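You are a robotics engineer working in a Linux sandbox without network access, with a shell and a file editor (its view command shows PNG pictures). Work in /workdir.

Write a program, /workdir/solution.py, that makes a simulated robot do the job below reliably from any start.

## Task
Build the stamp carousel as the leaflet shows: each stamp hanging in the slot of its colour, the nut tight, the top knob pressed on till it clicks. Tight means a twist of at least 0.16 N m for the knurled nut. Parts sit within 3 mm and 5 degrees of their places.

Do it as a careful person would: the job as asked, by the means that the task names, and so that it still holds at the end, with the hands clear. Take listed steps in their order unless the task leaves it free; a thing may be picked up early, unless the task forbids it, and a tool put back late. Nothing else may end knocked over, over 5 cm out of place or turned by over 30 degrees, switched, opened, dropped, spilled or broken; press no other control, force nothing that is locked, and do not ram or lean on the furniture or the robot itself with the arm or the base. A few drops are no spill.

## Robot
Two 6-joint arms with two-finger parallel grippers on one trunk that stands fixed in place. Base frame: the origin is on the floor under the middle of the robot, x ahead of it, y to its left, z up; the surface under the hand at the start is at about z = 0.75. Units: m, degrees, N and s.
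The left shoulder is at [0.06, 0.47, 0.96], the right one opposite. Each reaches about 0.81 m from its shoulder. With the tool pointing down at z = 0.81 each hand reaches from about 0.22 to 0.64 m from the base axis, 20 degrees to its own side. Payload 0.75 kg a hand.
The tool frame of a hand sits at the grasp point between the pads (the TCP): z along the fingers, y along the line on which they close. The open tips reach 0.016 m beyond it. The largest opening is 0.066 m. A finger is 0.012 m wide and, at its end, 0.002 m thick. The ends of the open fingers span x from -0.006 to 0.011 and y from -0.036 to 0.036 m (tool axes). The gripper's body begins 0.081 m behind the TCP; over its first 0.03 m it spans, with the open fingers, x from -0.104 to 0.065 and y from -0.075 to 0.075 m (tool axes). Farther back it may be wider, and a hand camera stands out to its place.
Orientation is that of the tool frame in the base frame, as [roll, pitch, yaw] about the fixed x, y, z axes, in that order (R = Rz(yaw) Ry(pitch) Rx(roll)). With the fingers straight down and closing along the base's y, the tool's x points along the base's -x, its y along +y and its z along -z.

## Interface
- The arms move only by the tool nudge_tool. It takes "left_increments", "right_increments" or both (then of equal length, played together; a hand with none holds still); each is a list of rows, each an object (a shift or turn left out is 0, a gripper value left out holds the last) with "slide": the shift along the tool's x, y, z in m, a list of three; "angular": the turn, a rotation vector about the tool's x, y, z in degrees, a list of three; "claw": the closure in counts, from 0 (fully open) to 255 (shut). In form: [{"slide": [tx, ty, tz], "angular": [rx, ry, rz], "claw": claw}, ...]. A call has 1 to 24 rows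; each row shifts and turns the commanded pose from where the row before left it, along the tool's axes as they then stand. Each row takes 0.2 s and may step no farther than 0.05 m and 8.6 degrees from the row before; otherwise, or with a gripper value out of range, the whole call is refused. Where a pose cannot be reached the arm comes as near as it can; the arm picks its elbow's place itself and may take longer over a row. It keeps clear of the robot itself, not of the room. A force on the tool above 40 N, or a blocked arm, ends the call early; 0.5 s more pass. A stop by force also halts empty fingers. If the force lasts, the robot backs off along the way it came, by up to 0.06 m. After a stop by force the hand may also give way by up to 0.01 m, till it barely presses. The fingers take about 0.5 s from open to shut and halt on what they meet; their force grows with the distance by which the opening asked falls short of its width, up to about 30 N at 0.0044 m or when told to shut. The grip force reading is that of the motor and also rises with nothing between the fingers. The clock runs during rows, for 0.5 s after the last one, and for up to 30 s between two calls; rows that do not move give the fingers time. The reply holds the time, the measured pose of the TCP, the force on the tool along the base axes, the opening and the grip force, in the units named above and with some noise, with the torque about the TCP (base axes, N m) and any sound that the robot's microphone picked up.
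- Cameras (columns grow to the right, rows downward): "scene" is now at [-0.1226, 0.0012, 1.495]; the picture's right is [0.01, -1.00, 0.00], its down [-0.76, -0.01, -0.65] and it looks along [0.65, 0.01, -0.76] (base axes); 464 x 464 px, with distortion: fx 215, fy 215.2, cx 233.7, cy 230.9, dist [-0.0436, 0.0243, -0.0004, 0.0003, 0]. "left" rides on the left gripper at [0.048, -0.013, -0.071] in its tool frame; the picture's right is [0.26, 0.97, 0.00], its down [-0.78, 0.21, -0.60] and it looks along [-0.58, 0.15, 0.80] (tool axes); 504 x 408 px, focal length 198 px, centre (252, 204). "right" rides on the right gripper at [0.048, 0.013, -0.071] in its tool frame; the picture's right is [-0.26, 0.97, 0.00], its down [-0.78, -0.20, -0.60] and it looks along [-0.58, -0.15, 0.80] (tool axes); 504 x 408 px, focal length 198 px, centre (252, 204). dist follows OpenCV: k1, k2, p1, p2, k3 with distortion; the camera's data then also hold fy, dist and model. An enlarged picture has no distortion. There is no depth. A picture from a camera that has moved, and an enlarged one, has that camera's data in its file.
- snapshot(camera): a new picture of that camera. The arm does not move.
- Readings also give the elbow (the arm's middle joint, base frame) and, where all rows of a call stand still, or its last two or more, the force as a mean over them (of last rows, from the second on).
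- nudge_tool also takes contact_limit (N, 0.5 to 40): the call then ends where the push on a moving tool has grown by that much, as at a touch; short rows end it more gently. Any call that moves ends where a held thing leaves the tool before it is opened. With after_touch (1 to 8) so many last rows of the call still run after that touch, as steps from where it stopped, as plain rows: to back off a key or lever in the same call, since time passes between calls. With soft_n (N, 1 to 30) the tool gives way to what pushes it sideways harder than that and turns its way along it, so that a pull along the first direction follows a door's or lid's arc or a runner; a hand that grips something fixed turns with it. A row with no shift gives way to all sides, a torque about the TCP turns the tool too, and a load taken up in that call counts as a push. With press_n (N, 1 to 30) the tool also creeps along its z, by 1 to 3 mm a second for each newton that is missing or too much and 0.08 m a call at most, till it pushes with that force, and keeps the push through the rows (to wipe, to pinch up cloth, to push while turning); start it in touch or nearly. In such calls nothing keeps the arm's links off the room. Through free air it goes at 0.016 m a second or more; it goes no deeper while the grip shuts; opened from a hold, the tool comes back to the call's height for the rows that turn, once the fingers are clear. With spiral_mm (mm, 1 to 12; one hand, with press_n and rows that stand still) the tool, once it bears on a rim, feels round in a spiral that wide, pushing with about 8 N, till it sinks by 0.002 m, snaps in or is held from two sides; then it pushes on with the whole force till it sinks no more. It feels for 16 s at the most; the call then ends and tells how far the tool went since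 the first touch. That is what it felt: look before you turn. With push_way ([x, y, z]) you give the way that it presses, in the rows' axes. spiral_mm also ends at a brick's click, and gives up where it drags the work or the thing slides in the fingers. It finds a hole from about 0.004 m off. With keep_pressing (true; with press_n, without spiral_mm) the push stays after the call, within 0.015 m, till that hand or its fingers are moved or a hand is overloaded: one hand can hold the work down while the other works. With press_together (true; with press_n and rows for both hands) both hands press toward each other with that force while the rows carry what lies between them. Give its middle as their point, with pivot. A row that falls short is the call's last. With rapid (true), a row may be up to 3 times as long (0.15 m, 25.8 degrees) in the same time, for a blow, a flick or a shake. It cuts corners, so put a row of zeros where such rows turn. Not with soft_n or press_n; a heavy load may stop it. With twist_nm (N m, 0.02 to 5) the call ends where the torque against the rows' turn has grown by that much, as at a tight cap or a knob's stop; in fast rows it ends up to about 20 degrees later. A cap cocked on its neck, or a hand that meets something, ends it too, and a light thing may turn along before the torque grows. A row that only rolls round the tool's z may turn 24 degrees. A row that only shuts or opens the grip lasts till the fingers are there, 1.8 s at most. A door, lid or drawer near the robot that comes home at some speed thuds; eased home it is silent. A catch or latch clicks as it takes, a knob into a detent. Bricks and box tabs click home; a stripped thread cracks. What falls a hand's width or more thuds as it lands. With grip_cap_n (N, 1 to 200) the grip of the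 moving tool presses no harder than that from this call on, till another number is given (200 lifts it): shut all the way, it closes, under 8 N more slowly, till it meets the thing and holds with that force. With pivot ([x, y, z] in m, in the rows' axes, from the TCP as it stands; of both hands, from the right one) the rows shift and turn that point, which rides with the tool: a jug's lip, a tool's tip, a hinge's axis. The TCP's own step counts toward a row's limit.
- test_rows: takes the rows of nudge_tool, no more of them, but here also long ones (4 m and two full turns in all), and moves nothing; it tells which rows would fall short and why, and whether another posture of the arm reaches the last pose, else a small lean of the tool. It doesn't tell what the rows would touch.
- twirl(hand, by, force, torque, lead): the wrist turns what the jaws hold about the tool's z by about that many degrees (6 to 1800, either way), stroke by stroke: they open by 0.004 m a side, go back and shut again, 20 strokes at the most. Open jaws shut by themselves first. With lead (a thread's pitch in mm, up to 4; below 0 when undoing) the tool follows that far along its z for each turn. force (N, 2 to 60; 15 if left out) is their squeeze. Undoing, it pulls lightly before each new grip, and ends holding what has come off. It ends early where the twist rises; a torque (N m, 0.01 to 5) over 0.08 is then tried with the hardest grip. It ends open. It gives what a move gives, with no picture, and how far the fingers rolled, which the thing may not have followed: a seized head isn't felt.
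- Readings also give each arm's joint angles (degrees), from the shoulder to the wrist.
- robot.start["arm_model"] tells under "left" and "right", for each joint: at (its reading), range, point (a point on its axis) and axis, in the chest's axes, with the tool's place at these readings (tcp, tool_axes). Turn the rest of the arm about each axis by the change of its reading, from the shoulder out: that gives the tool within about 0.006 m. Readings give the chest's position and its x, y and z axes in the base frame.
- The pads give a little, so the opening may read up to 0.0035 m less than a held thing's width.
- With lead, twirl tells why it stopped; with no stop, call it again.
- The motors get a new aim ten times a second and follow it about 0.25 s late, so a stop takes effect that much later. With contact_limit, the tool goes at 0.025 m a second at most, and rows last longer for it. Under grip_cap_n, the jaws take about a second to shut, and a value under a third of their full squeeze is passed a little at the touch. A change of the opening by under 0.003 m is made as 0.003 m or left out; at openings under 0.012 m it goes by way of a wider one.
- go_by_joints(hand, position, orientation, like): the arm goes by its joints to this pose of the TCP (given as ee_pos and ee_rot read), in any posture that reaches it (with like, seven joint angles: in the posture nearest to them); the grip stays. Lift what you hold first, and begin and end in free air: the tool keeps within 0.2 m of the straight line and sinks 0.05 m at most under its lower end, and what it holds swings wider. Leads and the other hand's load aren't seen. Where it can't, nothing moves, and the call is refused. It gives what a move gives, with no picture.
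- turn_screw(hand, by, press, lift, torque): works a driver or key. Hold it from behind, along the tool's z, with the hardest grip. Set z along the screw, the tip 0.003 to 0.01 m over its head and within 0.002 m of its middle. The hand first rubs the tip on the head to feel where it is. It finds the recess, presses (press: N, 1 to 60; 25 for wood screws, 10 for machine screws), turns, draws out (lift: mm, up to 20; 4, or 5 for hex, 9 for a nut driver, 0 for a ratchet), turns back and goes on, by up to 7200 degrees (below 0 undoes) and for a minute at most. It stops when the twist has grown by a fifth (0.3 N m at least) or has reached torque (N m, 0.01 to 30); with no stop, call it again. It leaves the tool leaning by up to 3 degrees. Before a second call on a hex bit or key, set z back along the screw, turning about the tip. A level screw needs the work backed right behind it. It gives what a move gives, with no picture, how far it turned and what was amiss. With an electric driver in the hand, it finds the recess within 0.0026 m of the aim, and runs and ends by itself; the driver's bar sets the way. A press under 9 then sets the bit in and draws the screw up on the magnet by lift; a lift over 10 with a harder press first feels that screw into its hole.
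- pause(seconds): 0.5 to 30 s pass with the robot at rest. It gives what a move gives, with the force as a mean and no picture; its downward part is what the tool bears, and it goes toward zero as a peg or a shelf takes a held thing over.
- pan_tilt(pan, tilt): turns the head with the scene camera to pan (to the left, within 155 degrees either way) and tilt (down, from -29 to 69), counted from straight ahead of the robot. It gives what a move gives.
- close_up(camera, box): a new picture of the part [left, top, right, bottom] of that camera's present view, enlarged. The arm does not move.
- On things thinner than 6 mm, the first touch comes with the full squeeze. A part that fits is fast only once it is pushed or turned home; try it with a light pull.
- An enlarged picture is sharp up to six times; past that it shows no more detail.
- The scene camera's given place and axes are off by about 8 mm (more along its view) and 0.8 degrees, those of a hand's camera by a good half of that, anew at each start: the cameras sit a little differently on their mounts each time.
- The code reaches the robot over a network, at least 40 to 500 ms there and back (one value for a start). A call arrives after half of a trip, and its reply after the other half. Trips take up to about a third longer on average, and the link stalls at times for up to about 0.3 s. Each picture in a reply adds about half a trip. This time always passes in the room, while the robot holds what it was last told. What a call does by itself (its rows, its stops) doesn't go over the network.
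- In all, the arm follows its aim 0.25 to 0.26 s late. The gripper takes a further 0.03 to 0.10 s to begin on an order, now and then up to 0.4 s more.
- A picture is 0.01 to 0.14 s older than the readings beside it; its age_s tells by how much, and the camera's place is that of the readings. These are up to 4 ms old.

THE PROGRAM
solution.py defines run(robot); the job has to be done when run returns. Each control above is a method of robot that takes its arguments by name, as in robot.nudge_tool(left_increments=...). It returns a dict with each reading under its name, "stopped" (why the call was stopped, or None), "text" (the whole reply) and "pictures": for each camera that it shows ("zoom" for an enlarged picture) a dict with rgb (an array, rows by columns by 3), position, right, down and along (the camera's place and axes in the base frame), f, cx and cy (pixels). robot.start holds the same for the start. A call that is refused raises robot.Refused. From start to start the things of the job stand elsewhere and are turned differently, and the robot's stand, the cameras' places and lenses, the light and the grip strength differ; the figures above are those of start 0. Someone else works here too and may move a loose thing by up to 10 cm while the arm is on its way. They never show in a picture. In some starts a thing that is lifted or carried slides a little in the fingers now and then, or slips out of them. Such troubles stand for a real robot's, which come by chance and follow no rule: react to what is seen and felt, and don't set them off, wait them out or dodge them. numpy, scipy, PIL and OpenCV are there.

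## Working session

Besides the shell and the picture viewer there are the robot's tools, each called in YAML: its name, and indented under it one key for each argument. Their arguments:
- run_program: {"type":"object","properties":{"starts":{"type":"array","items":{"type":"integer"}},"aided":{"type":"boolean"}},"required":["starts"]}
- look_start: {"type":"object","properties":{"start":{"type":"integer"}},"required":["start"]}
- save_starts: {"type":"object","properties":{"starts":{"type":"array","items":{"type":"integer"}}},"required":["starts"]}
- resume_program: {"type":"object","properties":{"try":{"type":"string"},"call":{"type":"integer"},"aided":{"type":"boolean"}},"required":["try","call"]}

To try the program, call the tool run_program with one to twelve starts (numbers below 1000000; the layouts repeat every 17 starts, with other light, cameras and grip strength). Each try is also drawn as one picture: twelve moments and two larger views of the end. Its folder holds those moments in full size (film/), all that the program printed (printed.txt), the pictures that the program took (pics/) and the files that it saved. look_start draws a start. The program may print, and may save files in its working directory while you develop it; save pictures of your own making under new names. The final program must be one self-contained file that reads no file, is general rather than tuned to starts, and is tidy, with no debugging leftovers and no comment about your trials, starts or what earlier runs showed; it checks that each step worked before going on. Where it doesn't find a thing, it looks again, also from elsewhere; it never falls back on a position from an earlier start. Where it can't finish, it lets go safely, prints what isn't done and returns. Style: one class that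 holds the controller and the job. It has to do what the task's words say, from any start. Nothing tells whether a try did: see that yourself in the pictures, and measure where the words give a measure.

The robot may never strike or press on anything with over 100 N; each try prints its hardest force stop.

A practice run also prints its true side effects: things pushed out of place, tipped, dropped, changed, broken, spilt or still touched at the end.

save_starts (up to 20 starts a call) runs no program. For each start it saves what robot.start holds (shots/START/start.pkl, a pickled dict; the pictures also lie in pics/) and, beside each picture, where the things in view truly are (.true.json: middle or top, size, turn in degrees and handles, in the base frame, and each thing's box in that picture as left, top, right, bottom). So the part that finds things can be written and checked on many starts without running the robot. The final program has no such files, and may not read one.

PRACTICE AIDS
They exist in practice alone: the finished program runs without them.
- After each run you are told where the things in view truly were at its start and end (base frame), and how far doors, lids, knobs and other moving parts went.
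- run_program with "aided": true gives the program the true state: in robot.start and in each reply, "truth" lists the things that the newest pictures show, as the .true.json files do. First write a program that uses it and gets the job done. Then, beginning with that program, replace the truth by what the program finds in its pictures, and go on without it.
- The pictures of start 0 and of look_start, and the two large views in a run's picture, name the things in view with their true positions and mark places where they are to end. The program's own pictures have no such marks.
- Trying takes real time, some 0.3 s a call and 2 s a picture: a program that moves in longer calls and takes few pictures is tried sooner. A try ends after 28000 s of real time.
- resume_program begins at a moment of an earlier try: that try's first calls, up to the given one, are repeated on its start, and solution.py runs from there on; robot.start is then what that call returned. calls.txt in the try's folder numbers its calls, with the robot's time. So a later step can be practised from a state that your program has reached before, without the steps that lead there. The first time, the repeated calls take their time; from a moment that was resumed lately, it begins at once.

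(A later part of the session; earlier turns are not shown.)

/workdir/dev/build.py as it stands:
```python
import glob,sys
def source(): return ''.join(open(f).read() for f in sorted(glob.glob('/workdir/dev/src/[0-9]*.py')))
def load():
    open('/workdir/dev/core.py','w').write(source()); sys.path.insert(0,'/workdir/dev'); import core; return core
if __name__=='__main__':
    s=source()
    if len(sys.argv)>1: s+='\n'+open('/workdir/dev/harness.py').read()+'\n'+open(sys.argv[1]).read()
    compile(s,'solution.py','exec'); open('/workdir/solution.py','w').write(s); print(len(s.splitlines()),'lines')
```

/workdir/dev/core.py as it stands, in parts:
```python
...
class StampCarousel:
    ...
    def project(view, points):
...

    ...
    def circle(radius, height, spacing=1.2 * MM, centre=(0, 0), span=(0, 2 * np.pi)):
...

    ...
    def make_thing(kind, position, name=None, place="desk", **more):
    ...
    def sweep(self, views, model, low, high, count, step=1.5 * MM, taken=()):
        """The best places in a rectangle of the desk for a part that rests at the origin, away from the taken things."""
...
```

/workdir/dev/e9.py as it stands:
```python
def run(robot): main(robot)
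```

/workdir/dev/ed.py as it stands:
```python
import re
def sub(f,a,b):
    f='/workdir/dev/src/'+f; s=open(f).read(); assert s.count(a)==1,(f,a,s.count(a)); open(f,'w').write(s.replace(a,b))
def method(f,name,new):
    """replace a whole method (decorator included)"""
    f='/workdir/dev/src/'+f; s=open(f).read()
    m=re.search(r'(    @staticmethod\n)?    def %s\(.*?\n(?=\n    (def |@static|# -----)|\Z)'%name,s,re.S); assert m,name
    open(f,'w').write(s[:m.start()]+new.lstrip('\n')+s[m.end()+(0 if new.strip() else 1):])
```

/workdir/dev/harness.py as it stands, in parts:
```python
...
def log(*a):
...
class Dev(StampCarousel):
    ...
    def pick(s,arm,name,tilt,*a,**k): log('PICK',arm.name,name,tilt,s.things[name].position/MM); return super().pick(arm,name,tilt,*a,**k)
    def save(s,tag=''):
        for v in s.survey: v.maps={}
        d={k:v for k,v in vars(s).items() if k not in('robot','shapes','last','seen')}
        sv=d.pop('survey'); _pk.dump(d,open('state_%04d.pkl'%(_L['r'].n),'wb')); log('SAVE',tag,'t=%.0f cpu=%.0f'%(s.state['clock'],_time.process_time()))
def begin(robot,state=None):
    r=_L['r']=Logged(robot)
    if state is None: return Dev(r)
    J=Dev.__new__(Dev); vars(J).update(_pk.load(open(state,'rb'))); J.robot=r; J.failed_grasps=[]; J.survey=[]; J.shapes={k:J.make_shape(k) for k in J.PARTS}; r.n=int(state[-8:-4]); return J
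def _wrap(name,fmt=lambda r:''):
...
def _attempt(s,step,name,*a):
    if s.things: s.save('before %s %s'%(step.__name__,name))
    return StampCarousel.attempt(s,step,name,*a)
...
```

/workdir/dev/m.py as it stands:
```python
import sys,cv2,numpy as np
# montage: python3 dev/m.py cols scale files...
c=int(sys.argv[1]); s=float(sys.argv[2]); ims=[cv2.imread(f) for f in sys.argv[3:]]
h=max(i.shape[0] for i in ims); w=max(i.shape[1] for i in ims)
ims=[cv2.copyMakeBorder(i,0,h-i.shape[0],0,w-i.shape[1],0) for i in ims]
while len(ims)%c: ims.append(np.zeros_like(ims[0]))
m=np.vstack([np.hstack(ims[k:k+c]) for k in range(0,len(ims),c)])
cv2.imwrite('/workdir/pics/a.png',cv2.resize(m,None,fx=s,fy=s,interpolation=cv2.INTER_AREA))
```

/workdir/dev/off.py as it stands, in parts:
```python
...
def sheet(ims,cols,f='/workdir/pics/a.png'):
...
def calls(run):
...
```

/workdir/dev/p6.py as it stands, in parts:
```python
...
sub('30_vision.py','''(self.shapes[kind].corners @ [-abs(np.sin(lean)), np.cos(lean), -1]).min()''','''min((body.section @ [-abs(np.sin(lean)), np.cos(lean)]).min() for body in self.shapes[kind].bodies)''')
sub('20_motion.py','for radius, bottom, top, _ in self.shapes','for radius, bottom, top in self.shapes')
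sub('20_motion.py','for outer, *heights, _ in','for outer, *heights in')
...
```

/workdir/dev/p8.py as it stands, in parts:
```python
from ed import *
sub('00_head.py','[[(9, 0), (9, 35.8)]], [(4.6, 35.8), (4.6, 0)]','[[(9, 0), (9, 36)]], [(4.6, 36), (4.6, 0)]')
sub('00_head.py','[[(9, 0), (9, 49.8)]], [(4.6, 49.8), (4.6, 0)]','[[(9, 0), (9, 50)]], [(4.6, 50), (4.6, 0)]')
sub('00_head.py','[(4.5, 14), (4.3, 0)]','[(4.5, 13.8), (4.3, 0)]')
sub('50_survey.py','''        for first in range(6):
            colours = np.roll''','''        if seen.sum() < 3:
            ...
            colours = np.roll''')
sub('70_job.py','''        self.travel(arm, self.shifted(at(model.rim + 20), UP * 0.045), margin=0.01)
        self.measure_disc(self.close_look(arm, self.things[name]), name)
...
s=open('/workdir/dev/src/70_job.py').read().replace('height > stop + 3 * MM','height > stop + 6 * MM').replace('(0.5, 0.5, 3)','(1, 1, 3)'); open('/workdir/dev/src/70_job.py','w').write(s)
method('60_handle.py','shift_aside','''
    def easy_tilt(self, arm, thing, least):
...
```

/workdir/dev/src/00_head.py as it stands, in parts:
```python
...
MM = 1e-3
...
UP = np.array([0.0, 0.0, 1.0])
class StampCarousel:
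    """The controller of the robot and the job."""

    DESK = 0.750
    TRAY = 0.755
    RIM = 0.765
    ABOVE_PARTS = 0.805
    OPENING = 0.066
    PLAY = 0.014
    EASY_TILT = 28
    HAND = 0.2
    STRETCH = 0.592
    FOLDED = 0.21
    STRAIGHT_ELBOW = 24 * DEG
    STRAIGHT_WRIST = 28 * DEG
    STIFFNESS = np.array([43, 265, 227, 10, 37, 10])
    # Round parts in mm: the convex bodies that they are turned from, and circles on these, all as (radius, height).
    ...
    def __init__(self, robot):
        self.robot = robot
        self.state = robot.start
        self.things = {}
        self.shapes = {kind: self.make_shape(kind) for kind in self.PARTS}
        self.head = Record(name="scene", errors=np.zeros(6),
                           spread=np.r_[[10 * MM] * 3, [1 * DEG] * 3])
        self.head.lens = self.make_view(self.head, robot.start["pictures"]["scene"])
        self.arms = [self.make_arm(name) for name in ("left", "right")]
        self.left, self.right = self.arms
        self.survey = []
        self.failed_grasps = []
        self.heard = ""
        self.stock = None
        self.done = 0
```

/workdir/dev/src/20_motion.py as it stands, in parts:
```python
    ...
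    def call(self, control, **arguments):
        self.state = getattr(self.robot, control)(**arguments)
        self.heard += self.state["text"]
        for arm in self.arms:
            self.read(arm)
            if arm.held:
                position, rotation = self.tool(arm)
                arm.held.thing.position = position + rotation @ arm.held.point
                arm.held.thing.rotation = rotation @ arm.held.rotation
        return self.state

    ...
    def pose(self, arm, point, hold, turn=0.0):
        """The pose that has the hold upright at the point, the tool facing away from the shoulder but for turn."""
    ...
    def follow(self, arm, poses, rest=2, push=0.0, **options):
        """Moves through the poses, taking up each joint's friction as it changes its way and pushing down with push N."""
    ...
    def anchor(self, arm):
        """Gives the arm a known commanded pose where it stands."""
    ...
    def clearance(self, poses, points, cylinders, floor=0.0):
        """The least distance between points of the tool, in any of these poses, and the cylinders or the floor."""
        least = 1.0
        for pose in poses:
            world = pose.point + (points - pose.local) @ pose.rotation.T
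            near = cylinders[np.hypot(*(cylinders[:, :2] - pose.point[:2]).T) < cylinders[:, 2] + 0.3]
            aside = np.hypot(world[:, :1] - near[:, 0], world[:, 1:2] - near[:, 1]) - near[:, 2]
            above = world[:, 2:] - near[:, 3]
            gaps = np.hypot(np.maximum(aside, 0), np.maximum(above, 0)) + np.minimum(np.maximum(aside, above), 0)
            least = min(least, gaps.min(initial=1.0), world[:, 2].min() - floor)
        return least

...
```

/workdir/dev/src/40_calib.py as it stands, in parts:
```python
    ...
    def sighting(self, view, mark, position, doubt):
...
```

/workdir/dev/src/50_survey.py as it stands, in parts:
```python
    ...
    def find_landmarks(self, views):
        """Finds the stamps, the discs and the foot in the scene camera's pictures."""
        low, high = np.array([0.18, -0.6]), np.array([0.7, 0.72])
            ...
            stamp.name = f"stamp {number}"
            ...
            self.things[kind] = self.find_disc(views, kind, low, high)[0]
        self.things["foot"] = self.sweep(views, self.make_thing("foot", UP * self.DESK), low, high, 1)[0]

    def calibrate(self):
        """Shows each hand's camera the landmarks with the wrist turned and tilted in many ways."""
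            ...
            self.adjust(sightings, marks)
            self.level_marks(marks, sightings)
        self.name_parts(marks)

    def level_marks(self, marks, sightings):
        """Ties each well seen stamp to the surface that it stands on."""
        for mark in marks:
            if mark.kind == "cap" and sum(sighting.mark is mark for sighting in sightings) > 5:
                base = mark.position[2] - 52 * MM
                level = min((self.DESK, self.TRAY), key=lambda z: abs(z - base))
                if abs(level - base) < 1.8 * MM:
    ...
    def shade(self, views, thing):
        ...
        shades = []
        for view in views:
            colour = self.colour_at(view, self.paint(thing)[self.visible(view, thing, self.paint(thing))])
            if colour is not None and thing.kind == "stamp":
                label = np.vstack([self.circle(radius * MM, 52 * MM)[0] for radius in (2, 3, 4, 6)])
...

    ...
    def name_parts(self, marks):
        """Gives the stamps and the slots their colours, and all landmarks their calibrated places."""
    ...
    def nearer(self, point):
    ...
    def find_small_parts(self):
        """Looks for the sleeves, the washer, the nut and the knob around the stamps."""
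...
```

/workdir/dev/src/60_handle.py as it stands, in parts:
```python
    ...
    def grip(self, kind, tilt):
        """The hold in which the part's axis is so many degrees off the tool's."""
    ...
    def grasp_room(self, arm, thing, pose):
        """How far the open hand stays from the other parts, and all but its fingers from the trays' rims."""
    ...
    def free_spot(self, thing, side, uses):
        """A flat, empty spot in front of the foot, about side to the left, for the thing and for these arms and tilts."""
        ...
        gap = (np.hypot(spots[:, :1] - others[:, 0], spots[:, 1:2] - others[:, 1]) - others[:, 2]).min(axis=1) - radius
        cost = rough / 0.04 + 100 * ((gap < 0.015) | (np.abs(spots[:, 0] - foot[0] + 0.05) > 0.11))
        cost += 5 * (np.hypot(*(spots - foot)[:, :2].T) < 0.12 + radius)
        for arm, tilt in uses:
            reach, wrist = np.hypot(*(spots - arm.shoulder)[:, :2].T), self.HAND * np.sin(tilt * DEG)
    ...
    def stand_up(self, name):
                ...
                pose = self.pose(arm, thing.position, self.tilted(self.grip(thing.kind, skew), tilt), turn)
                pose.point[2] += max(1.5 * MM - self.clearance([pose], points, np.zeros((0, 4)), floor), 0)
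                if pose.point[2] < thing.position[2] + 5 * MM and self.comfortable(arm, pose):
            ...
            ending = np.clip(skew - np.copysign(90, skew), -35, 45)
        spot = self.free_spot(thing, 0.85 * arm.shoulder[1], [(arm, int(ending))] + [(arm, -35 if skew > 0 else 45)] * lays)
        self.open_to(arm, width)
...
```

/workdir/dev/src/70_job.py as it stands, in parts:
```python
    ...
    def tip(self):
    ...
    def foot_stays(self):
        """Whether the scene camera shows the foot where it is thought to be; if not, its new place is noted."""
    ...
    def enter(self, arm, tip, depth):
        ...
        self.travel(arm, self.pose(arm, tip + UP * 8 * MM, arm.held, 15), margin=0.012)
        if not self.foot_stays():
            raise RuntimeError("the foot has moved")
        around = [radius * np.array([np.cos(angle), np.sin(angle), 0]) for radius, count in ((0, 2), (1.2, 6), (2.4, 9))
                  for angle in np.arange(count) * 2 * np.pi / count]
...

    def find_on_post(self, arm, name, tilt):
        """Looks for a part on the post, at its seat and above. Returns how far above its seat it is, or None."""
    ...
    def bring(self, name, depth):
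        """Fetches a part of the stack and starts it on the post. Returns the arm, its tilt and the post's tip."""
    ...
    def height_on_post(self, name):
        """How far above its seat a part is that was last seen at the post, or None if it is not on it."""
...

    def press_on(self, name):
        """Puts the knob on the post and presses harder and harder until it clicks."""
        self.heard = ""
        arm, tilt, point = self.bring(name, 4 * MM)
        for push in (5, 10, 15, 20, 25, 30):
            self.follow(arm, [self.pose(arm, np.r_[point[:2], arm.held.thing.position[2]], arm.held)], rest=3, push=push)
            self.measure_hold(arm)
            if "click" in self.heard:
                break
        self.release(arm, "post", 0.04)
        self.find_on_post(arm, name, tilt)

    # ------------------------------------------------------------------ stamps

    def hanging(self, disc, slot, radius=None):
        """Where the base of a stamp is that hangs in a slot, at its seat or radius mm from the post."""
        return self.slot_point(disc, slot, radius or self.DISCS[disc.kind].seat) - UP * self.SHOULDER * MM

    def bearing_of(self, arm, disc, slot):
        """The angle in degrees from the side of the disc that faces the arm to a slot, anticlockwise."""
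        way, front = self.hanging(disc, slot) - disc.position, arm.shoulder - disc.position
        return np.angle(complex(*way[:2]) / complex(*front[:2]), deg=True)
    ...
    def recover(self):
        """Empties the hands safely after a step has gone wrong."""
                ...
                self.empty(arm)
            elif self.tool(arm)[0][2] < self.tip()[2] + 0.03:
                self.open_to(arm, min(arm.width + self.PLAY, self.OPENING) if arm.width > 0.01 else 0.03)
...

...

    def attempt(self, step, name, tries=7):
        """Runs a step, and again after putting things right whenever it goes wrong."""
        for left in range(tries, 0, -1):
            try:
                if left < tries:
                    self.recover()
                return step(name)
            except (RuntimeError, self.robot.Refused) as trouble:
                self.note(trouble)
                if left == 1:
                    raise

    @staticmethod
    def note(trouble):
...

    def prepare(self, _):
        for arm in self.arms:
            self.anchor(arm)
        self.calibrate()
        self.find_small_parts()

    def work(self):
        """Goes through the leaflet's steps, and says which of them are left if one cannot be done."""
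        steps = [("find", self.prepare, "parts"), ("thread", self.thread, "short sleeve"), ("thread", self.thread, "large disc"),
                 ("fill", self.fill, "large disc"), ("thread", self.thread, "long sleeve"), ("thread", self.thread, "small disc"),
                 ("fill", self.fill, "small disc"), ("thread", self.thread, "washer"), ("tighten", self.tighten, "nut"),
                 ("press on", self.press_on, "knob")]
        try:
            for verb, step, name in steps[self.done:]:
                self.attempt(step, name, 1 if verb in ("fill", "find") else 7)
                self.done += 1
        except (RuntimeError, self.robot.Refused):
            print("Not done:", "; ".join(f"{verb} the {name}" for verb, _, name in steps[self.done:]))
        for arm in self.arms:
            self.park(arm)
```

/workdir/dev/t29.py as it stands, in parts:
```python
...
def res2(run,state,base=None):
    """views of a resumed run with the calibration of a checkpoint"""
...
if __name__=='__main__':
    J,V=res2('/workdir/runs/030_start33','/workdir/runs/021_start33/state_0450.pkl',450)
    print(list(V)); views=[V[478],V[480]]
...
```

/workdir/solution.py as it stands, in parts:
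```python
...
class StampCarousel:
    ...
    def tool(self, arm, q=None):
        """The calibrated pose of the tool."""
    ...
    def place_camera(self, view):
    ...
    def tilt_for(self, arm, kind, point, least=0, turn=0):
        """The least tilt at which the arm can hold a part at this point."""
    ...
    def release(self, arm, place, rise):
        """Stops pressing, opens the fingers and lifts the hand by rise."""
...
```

```bash
cd /workdir; python3 - <<'E'
import sys; sys.path.insert(0,'dev')
from off import *
L=calls('runs/031_start33')
for n,kw,r in L[-7:]:
    print(n,{k[6:]:r[k] for k in r if k.startswith('right_') and k[6:] in('ee_pos','ee_rot','ft_force','joint angles','width')},len(kw.get('right_increments',[])))
print(L[0][2]['arm_model']['right']['range'] if 'arm_model' in L[0][2] else '')
E
ls runs/031_start33/film; python3 dev/m.py 3 1 runs/031_start33/dbg/048*
```

```text
nudge_tool {'ee_pos': [0.2981, -0.5223, 1.0196], 'ee_rot': [-177.5, -0.2, 171.0], 'ft_force': [8.1, 0.1, -1.3], 'width': 0.0399, 'joint angles': [-10.3, -21.1, 0.0, 119.2, -2.5, 82.2, -1.0]} 2
nudge_tool {'ee_pos': [0.4463, -0.5086, 0.8157], 'ee_rot': [-178.4, -35.3, 176.4], 'ft_force': [4.0, 1.0, 5.2], 'width': 0.0399, 'joint angles': [-4.6, 43.3, 0.0, 78.7, -2.2, 93.3, -1.0]} 21
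close_up {} 0
nudge_tool {'ee_pos': [0.4477, -0.5091, 0.7944], 'ee_rot': [-178.6, -35.0, 177.0], 'ft_force': [-14.7, 1.4, 6.0], 'width': 0.0399, 'joint angles': [-4.6, 45.7, 0.0, 78.6, -2.3, 90.7, -1.4]} 7
nudge_tool {'ee_pos': [0.4526, -0.509, 0.7761], 'ee_rot': [-178.7, -33.5, 177.2], 'ft_force': [-7.4, 0.9, 10.6], 'width': 0.0399, 'joint angles': [-4.5, 47.6, 0.0, 78.3, -2.3, 87.6, -1.4]} 9
nudge_tool {'ee_pos': [0.4527, -0.5089, 0.7758], 'ee_rot': [-178.6, -33.6, 177.2], 'ft_force': [-6.2, 0.0, 9.7], 'width': 0.0399, 'joint angles': [-4.5, 47.6, 0.0, 78.3, -2.3, 87.6, -1.4]} 2
nudge_tool {'ee_pos': [0.4468, -0.5088, 0.7914], 'ee_rot': [-178.3, -34.8, 176.8], 'ft_force': [16.8, -1.3, -8.2], 'width': 0.0399, 'joint angles': [-4.5, 45.7, 0.0, 79.1, -2.4, 90.0, -1.1]} 6
[[-175.0, 175.0], [-104.0, 70.0], [0.0, 0.0], [2.0, 178.0], [-175.0, 175.0], [-105.0, 126.0], [-175.0, 175.0]]
00_960s.png
01_960s.png
02_960s.png
03_1012s.png
04_1012s.png
05_1012s.png
06_1012s.png
07_1012s.png
08_1012s.png
09_1057s.png
10_1057s.png
11_1057s.png
```

View /workdir/pics/a.png

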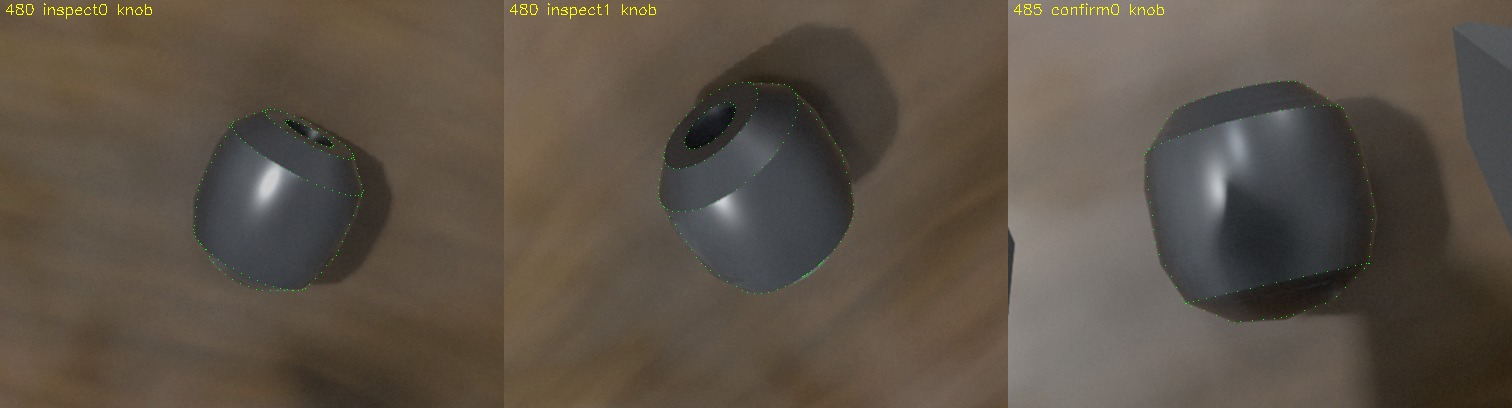

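```bash
cd /workdir/dev; cat > t32.py <<'E'
from t29 import *
J,V=res2('/workdir/runs/031_start33','/workdir/runs/021_start33/state_0450.pkl',450)
v=V[482]; im=cv2.resize((255*(v.rgb/255.)**.7).astype(np.uint8),None,fx=2,fy=2,interpolation=cv2.INTER_CUBIC)
for x in np.arange(.2,.75,.05):
    for y in np.arange(-.7,-.1,.05):
        u,w=J.project(v,np.array([x,y,.75]))*2
        cv2.circle(im,(int(u),int(w)),2,(0,255,0),-1)
        if round(x*100)%10==0 and round(y*100)%10==0: cv2.putText(im,'%.1f %.1f'%(x,y),(int(u),int(w)),0,.4,(255,255,0))
sheet([im],1)
E
OMP_NUM_THREADS=1 python3 t32.py
```

```text
(no output)
```

View /workdir/pics/a.png

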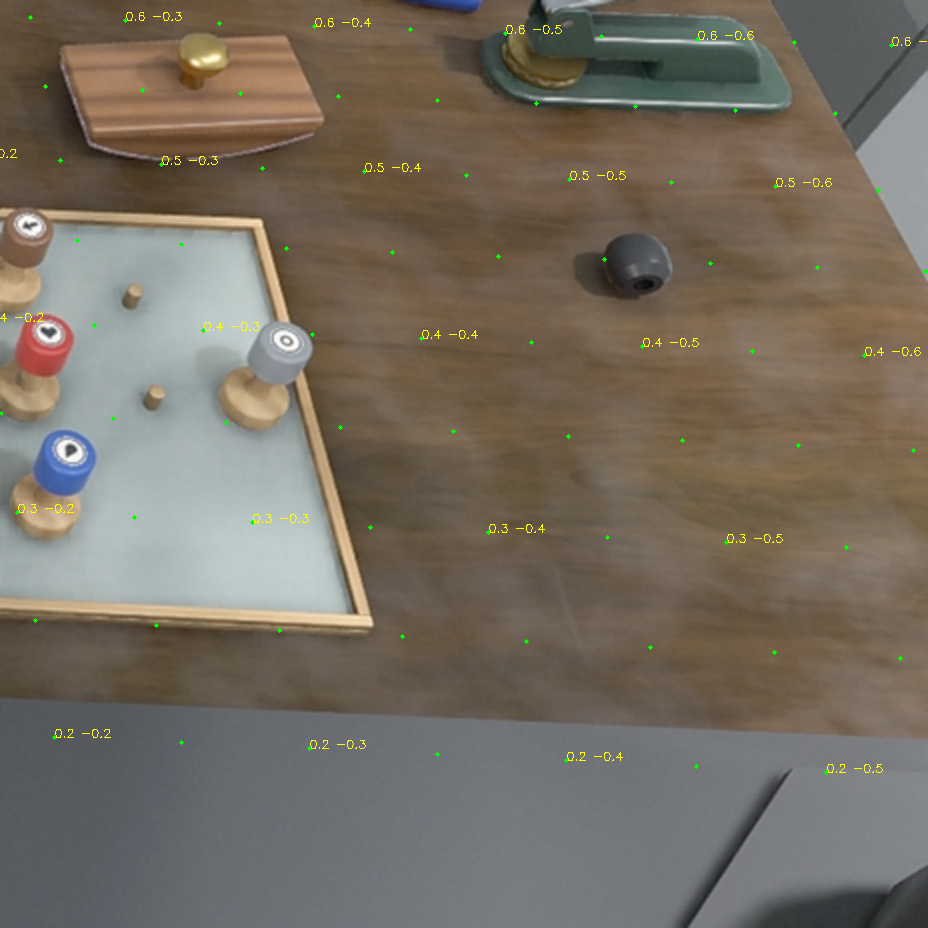

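```bash
cd /workdir/dev; cat > p9.py <<'E'
from ed import *
sub('00_head.py',"    ABOVE_PARTS = 0.805\n","    ABOVE_PARTS = 0.805\n    ABOVE_CLUTTER = 0.845\n")
sub('00_head.py',"        self.stock = None\n","        self.stock = None\n        self.back = 0.5\n")
sub('20_motion.py','''"""The least distance between points of the tool, in any of these poses, and the cylinders or the floor."""
        least = 1.0
''','''"""The least distance between points of the tool, in any of these poses, and the cylinders or the floor.

        The gripper's housing also has to clear whatever stands behind the trays.
        """
        least, housing = 1.0, points[:, 2] < -0.098
''')
sub('20_motion.py','''            least = min(least, gaps.min(initial=1.0), world[:, 2].min() - floor)
''','''            clutter = np.maximum(self.back - world[housing, 0], world[housing, 2] - self.ABOVE_CLUTTER)
            least = min(least, gaps.min(initial=1.0), world[:, 2].min() - floor, clutter.min(initial=1.0))
''')
sub('50_survey.py','''        self.things["foot"] = self.sweep(views, self.make_thing("foot", UP * self.DESK), low, high, 1)[0]
''','''        self.things["foot"] = self.sweep(views, self.make_thing("foot", UP * self.DESK), low, high, 1)[0]
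        self.back = self.things["foot"].position[0] + 0.07
''')
sub('60_handle.py','''        cost = rough / 0.04 + 100 * ((gap < 0.015) | (np.abs(spots[:, 0] - foot[0] + 0.05) > 0.11))
        cost += 5 * (np.hypot(*(spots - foot)[:, :2].T) < 0.12 + radius)
''','''        outside = (np.abs(spots[:, 0] - centre[0]) > 0.11) | (np.abs(spots[:, 1] - foot[1] + 0.07) > 0.5)
        cost = rough / 0.04 + 100 * ((gap < 0.015) | outside) + np.abs(spots[:, 1] - side) / 0.4
        cost += 5 * (np.hypot(*(spots - foot)[:, :2].T) < 0.12 + radius)
''')
sub('60_handle.py',"spot = self.free_spot(thing, 0.85 * arm.shoulder[1],","spot = self.free_spot(thing, 0.6 * arm.shoulder[1],")
sub('60_handle.py','''pose.point[2] += max(1.5 * MM - self.clearance([pose], points, np.zeros((0, 4)), floor), 0)''','''pose.point[2] += max(floor + 1.5 * MM - (pose.point[2] + (points - pose.local) @ pose.rotation[2]).min(), 0)''')
E
python3 p9.py; cat > e10.py <<'E'
def run(robot):
    J=begin(robot,'/workdir/runs/021_start33/state_0450.pkl'); J.heard=''; J.stock=np.array([.35,-.15,.755]); J.back=.488
    J.things['knob'].place='lost'; J.things['knob'].position=np.array([.416,-.388,.75])
    try: J.attempt(J.press_on,'knob',1)
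    except Exception: log('CRASH',_tb.format_exc()[-300:])
    J.save('end')
E
cat > t33.py <<'E'
from t29 import *
J,V=res2('/workdir/runs/031_start33','/workdir/runs/021_start33/state_0450.pkl',450); J.back=.488
J.park=lambda a:0; J.look=lambda *a:V[482]
k=J.things['knob']
for uses in ([(J.right,45),(J.right,-35)],[(J.right,45)]):
    s=J.free_spot(k,-.28,uses); print(s,[J.grasp_room(a,k,J.pose(a,s,J.grip('knob',t))) for a,t in uses],np.hypot(*(s-J.right.shoulder)[:2]))
E
OMP_NUM_THREADS=1 python3 t33.py
```

```text
[ 0.31 -0.28  0.75] [np.float64(0.015879078629972954), np.float64(0.005803333820202277)] 0.31521940258108594
[ 0.42 -0.37  0.75] [np.float64(0.015879078629972954)] 0.3706466742930867
```

```bash
cd /workdir; python3 dev/build.py dev/e10.py
```

```text
1948 lines
```

resume_program:
  try: "021_start33"
  call: 450

```text
start 33: the program ran to its end; ended at 1233 s after 123 calls; force stops 0; side effects: none; picture: runs/032_start33/film.png
truly, at the start (base frame, m): carousel foot middle [0.418, 0.103, 0.839], turned 128.0 degrees; short sleeve middle [0.47, -0.123, 0.768], turned 30.0 degrees; large slotted disc middle [0.386, 0.449, 0.764], turned -88.0 degrees; knob stamp middle [0.355, -0.213, 0.781], turned -90.0 degrees; knob stamp middle [0.297, -0.045, 0.781], turned -53.0 degrees; knob stamp middle [0.395, -0.149, 0.781], turned -91.0 degrees; knob stamp middle [0.237, -0.003, 0.776], turned -112.0 degrees; knob stamp middle [0.297, -0.213, 0.781], turned 58.0 degrees; knob stamp middle [0.413, -0.045, 0.781], turned 95.0 degrees; long sleeve middle [0.32, -0.263, 0.78], turned 146.0 degrees; small slotted disc middle [0.392, 0.282, 0.764], turned -88.0 degrees; knob stamp middle [0.297, -0.157, 0.781], turned -90.0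 degrees; knob stamp middle [0.413, -0.101, 0.781], turned -53.0 degrees; knob stamp middle [0.355, -0.045, 0.781], turned -16.0 degrees; knob stamp middle [0.413, -0.213, 0.781], turned 21.0 degrees; knob stamp middle [0.357, -0.314, 0.781], turned -82.0 degrees
truly, at the end (base frame, m): carousel foot middle [0.417, 0.105, 0.839], turned 110.0 degrees; large slotted disc middle [0.417, 0.105, 0.814], turned -146.0 degrees; knob stamp middle [0.355, -0.211, 0.781], turned -91.0 degrees; knob stamp middle [0.298, -0.043, 0.781], turned -53.0 degrees; knob stamp middle [0.395, -0.147, 0.781], turned -92.0 degrees; knob stamp middle [0.237, -0.003, 0.776], turned -112.0 degrees; knob stamp middle [0.297, -0.211, 0.781], turned 57.0 degrees; knob stamp middle [0.414, -0.044, 0.781], turned 95.0 degrees; long sleeve middle [0.417, 0.105, 0.849], turned 174.0 degrees; small slotted disc middle [0.417, 0.105, 0.884], turned -121.0 degrees; knob stamp middle [0.297, -0.155, 0.781], turned -90.0 degrees; knob stamp middle [0.414, -0.1, 0.781], turned -53.0 degrees; knob stamp middle [0.356, -0.043, 0.781], turned -16.0 degrees; knob stamp middle [0.413, -0.212, 0.781], turned 21.0 degrees; knob stamp middle [0.356, -0.312, 0.781], turned -87.0 degrees; knob stamp middle [0.298, -0.099, 0.781], turned 95.0 degrees
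```

```bash
cd /workdir; grep -v "^ " runs/032_start33/log.txt | sed 's/  */ /g' | cut -c1-200 | grep -v -E " settle " | tail -70;  python3 dev/m.py 6 0.5 runs/032_start33/dbg/0*
```

```text
450 SAVE before press_on knob t=960 cpu=0
450 >find knob
457 inspect knob [ 416. -388. 763.] q0.79 m0.73 [ 416.2 -388.4 764.2] 777.1 axis [ 0.2 0.6 -100. ]
457 >stand_up knob
457 >free_spot knob -0.282
459 <free_spot [ 309.9 -280. 752. ]
462 confirm knob q0.83 [-0.1 -0. 0.1] [0.6 0.6] yaw -0.0
466 move [ 416.1 -388.5 778.6] [ 4.2 0.9 -0.6] F [-8.5 -2.9 4.9]
469 move [ 415.9 -388. 797.3] [-1.2 -0.1 -0.3] F [ 2.8 -0.1 -7.8]
470 hold right knob q0.74 w24.4 [ 6.6 0.1 -5.3] d [ 0.2 0.1 -1.1] [-0.4 0.8 -0.1]
470 >put_down right [ 309.9 -280. ] 45.0
473 hold right knob q0.56 w24.4 [ 6.5 0.2 -5.1] d [-0.1 0. 0.2] [-0.2 -0.1 -0. ]
474 move [ 309.9 -280. 774. ] [ 0.4 -0.1 -1.8] F [-6.4 -4.5 14.5]
477 move [ 310.2 -279.8 815.4] [ 0.1 0.1 -0.2] F [ 5.9 6.6 -14.6]
477 >find knob
482 inspect knob [ 318.4 -273.1 768.8] q0.74 m0.64 [ 310.9 -278.7 768.1] 768.1 axis [78.5 61.9 0.3]
482 >stand_up knob
482 >free_spot knob -0.282
484 <free_spot [ 417.9 -376. 752. ]
488 confirm knob q0.80 [-0.2 -0.2 0.2] [45. 35.5] yaw -0.0
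490 move [ 300.5 -287. 768.3] [ 0.7 0.5 -1.9] F [-7.7 -6. 4.5]
493 move [ 300.3 -286.8 788.3] [ 0.6 0.3 -0.5] F [11.9 10.1 -6.5]
494 hold right knob q0.80 w24.6 [17.8 0.4 17.1] d [ 0.3 0.4 -0.5] [ 0.2 -0.7 -0.4]
494 >put_down right [ 417.9 -376. ] 45.0
497 hold right knob q0.75 w24.6 [17.8 0.3 17.2] d [-0. -0.1 0.1] [ 0.2 -0.3 -0.3]
498 move [ 417.9 -376. 751.4] [ 1.3 1. -1.3] F [-8.3 -3.1 10.5]
501 move [ 417.5 -377.8 792.4] [0.8 0.3 0.2] F [ 8.7 2.6 -12.3]
501 >find knob
506 inspect knob [ 419.7 -376. 765.4] q0.81 m0.79 [ 412.5 -374.6 764. ] 750.9 axis [ -0. 0. 100.]
506 >find_tip left 0
512 confirm foot q0.57 [-2.4 1.3 -0.1] [-0. -0.] yaw 0.0
512 <find_tip [415.5 107.1 927.8]
512 >shift_aside knob left 0
512 >free_spot knob 0.04
514 <free_spot [271.5 54. 752. ]
514 PICK right knob 0 [ 412.5 -374.6 751. ]
517 confirm knob q0.76 [-0. -0.1 0.2] [-0. 0.] yaw 0.0
519 confirm knob q0.72 [ 0. -0.1 0.1] [-0. -0.] yaw 0.0
521 move [ 412.4 -374.9 751.2] [ 1. -0.3 -0.9] F [-3.9 -0.6 5.3]
524 move [ 413.6 -374.6 771.2] [ 0.7 -0.1 0.2] F [ 1.5 0.2 -8.5]
525 hold right knob q0.65 w24.6 [ 3.2 0.6 26.1] d [ 0.5 0.6 -0.4] [ 0.1 -0.2 0. ]
525 >put_down right [271.5 54. ]
528 hold right knob q0.73 w24.6 [ 3.3 0.5 26.1] d [ 0.1 -0.1 0. ] [ 0.1 -0.1 0. ]
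529 move [271.5 54. 748.5] [-1.5 0.7 -1.5] F [ -5.6 -17.8 5.2]
532 move [274. 54.3 790.3] [ 0.8 0.4 -0.4] F [-0.7 -0.5 -7.7]
532 PICK left knob 0 [273.5 53.1 750. ]
538 confirm knob q0.64 [ 0.7 0.5 -0.1] [-0. 0.] yaw 0.0
540 confirm knob q0.59 [-0.3 0. 0. ] [ 0. -0.] yaw 0.0
542 move [273.9 53.7 750. ] [-0.4 -0.5 -1.2] F [ 2.4 -2.2 4.3]
544 move [274.2 53.7 770. ] [ 0.2 -0.1 1.2] F [-0.1 2.4 -8.8]
545 hold left knob q0.72 w24.6 [ 0.9 0. 25.5] d [-1. 0. -0.8] [-0.1 -0.3 -0. ]
545 >enter left [415.5 107.1 927.8] 0.004
547 >foot_stays
548 <foot_stays True
549 hold left knob q0.55 w24.6 [ 1.1 0. 25.4] d [ 0.2 -0. -0.1] [-0. 0.3 0. ]
555 hold left knob q0.66 w24.6 [ 1.2 0.1 25.3] d [ 0. 0.1 -0.1] [-0.2 0. 0. ]
557 hold left knob q0.63 w24.6 [ 1.2 0.1 25.4] d [-0. 0.1 0.1] [-0.1 0.1 -0. ]
559 hold left knob q0.63 w24.6 [ 1.2 0.1 25.4] d [-0. 0. 0.] [-0.1 -0. 0. ]
561 hold left knob q0.63 w24.6 [ 1.2 0.2 25.4] d [ 0. 0. -0.] [-0.1 0. -0. ]
562 TEXT nudge_tool ['heard: snap']
563 hold left knob q0.65 w24.6 [ 1.1 0.2 25.4] d [-0.1 0. 0. ] [-0.1 -0.1 0. ]
565 hold left knob q0.64 w24.6 [ 1. 0.2 25.2] d [-0.1 -0. -0.2] [-0.1 -0.2 0. ]
567 hold left knob q0.67 w24.6 [ 1. 0.2 24.8] d [-0. 0. -0.4] [-0. 0.1 -0. ]
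570 move [415.5 106.8 959.5] [0.4 0. 2.5] F [-4.2 4.1 -6.8]
573 on_post knob 1.5 q0.69 [-0.3 0.1]
573 SAVE end t=1232 cpu=21
```

```bash
cd /workdir; cat runs/*/log.txt | grep -o "heard: [^']*" | sort | uniq -c; python3 - <<'E'
import sys; sys.path.insert(0,'dev')
from off import *
L=calls('runs/032_start33')
for i,(n,kw,r) in enumerate(L):
    if 551<=i+450<=570 and 'left_ee_pos' in r: print(i+450,r['left_ee_pos'],r['left_ee_rot'],r['left_ft_force'],[k for k in r if not k.startswith(('left','right','chest','head ','clock','text','pictures','stopped'))],r.get('heard'))
E
python3 dev/m.py 3 0.8 runs/032_start33/dbg/05[67]*
```

```text
      1 heard: snap
551 [0.4184, 0.1041, 0.9519] [-179.0, -0.3, 149.2] [-11.8, 10.8, -2.6] [] None
552 [0.4184, 0.1043, 0.9521] [-179.0, -0.3, 149.2] [5.6, -6.2, -2.0] [] None
553 [0.418, 0.105, 0.9521] [-179.1, -0.6, 149.2] [15.6, -16.2, 0.7] [] None
554 [0.4172, 0.105, 0.9452] [-179.1, -0.1, 119.3] [7.9, -8.2, 4.0] [] None
556 [0.4184, 0.1042, 0.9421] [-178.8, -0.3, 134.1] [-4.6, 4.1, 3.8] [] None
558 [0.4175, 0.1051, 0.942] [-178.6, 0.1, 134.1] [14.7, -16.5, 10.5] [] None
560 [0.4177, 0.1053, 0.9418] [-178.7, 0.1, 134.1] [-8.8, 9.5, 11.3] [] None
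562 [0.4182, 0.1046, 0.9409] [-178.6, -0.1, 133.9] [-2.6, 0.6, 17.1] ['heard'] snap
564 [0.4183, 0.1048, 0.9407] [-178.6, -0.2, 134.1] [10.6, -10.6, 29.6] [] None
566 [0.4182, 0.105, 0.9402] [-178.5, -0.2, 134.1] [1.1, -0.5, 29.3] [] None
568 [0.4177, 0.1047, 0.9403] [-178.5, -0.2, 133.9] [-5.2, 4.6, -3.5] [] None
569 [0.4177, 0.1046, 0.9403] [-178.5, -0.2, 133.8] [-4.2, 4.2, -1.0] [] None
570 [0.4174, 0.1044, 0.9778] [-178.5, -0.4, 133.6] [-4.2, 4.1, -6.8] [] None
```

View /workdir/pics/a.png

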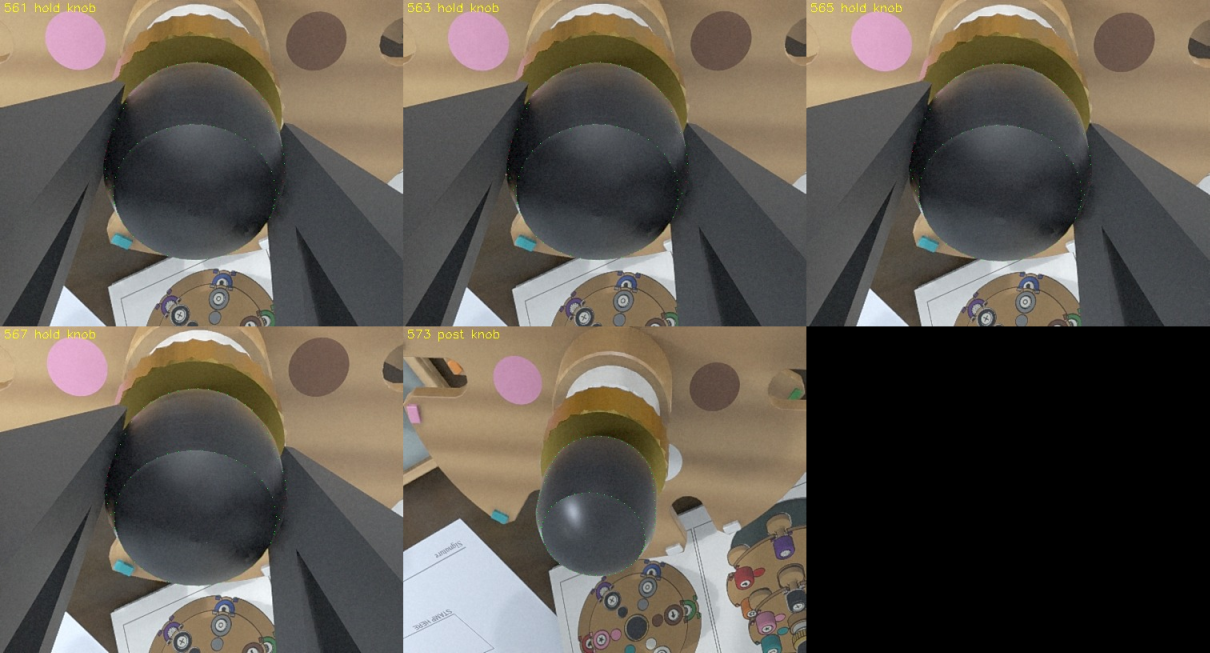

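```bash
cd /workdir/dev; cat > p9.py <<'E'
from ed import *
sub('20_motion.py','self.heard += self.state["text"]','self.clicked |= any(sound in str(self.state.get("heard")) for sound in ("snap", "click"))')
sub('00_head.py','self.heard = ""','self.clicked = False')
sub('00_head.py','''        self.state = robot.start
''','''        self.troubles = (RuntimeError, ValueError, LookupError, cv2.error, robot.Refused)
        self.state = robot.start
''')
method('70_job.py','press_on','''
    def press_on(self, name):
        """Puts the knob on the post and presses harder and harder until it clicks."""
        height = self.height_on_post(name)
        if height is None or not self.clicked:
            self.clicked = False
            if height is None:
                arm, tilt, _ = self.bring(name, 4 * MM)
            else:
                arm = self.nearer(self.tip())
                tilt = self.tilt_for(arm, name, self.tip())
                self.pick(arm, name, tilt, 0)
            spot = arm.held.thing.position[:2]
            for push in (4, 8, 12, 16, 20, 24, 28, 32):
                if not self.clicked:
                    self.follow(arm, [self.pose(arm, np.r_[spot, arm.held.thing.position[2]], arm.held)], 4, push)
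            self.release(arm, "post", 0.04)
            height = self.find_on_post(arm, name, tilt)
        if height is None or height > 6 * MM or not self.clicked:
            raise RuntimeError(f"the {name} has not clicked on")
''')
method('70_job.py','attempt','''
    def attempt(self, step, name, tries=7):
        """Runs a step, and again after putting things right whenever it goes wrong."""
        for left in range(tries, 0, -1):
            try:
                if left < tries:
                    self.recover()
                return step(name)
            except self.troubles as trouble:
                self.note(trouble)
                if left == 1:
                    raise
''')
sub('70_job.py','''            elif self.tool(arm)[0][2] < self.tip()[2] + 0.03:''','''            elif self.tool(arm)[0][2] < self.DESK + self.shapes["foot"].height + 0.03:''')
sub('70_job.py','''        self.foot_stays()

    def empty''','''        if self.done:
            self.foot_stays()

    def empty''')
method('70_job.py','work','''
    def work(self):
        """Goes through the leaflet's steps, and says which of them are left if one cannot be done."""
        steps = [("find", self.prepare, "parts", 3), ("thread", self.thread, "short sleeve", 7),
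                 ("thread", self.thread, "large disc", 7), ("fill", self.fill, "large disc", 1),
                 ("thread", self.thread, "long sleeve", 7), ("thread", self.thread, "small disc", 7),
                 ("fill", self.fill, "small disc", 1), ("thread", self.thread, "washer", 7),
                 ("tighten", self.tighten, "nut", 7), ("press on", self.press_on, "knob", 7)]
        try:
            for _, *step in steps[self.done:]:
                self.attempt(*step)
                self.done += 1
            print("The carousel is built.")
        except self.troubles:
            print("Not done:", "; ".join(f"{verb} the {name}" for verb, _, name, _ in steps[self.done:]))
        try:
            self.attempt(lambda _: self.recover(), "hands", 3)
        except self.troubles:
            print("The hands could not be put away.")
''')
method('70_job.py','prepare','''
    def prepare(self, _):
        self.things = {}
        for eye in (*self.arms, self.head):
            eye.errors[:] = 0
        for arm in self.arms:
            self.anchor(arm)
        self.calibrate()
        self.find_small_parts()
''')
sub('40_calib.py','''            for view in views:
                self.place_camera(view)
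''','''            for view in views:
                self.place_camera(view)
''') if 0 else 0
sub('50_survey.py','''            self.level_marks(marks, sightings)
        self.name_parts(marks)
''','''            self.level_marks(marks, sightings)
        self.check_calibration(sightings)
        self.name_parts(marks)

    def check_calibration(self, sightings):
        for eye in (*self.arms, self.head):
            if sum(sighting.view.eye is eye and sighting.miss < MM for sighting in sightings) < 15:
                raise RuntimeError(f"the {eye.name} camera does not see the landmarks where the others do")
''')
E
python3 p9.py; cat >> harness.py <<'E'
def _cc(s,S):
    for e in (*s.arms,s.head): m=np.array([x.miss/MM for x in S if x.view.eye is e]); log('CAL',e.name,len(m),int((m<1).sum()),'med %.2f p90 %.2f'%(np.median(m),np.percentile(m,90)) if len(m) else '',np.degrees(e.errors[:6]) if e is not s.head else '')
    StampCarousel.check_calibration(s,S)
Dev.check_calibration=_cc
E
sed -i "s/if s.things: s.save/if s.done: s.save/; s/d={k:v for k,v in vars(s).items() if k not in('robot','shapes','last','seen')}/d={k:v for k,v in vars(s).items() if k not in('robot','shapes','last','seen','troubles')}/; s/J.robot=r; J.failed_grasps/J.robot=r; J.troubles=(RuntimeError,ValueError,LookupError,cv2.error,r.Refused); J.failed_grasps/" harness.py; cd ..; python3 dev/build.py dev/e9.py; python3 -m pyflakes solution.py 2>/dev/null | head
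```

```text
1970 lines
```

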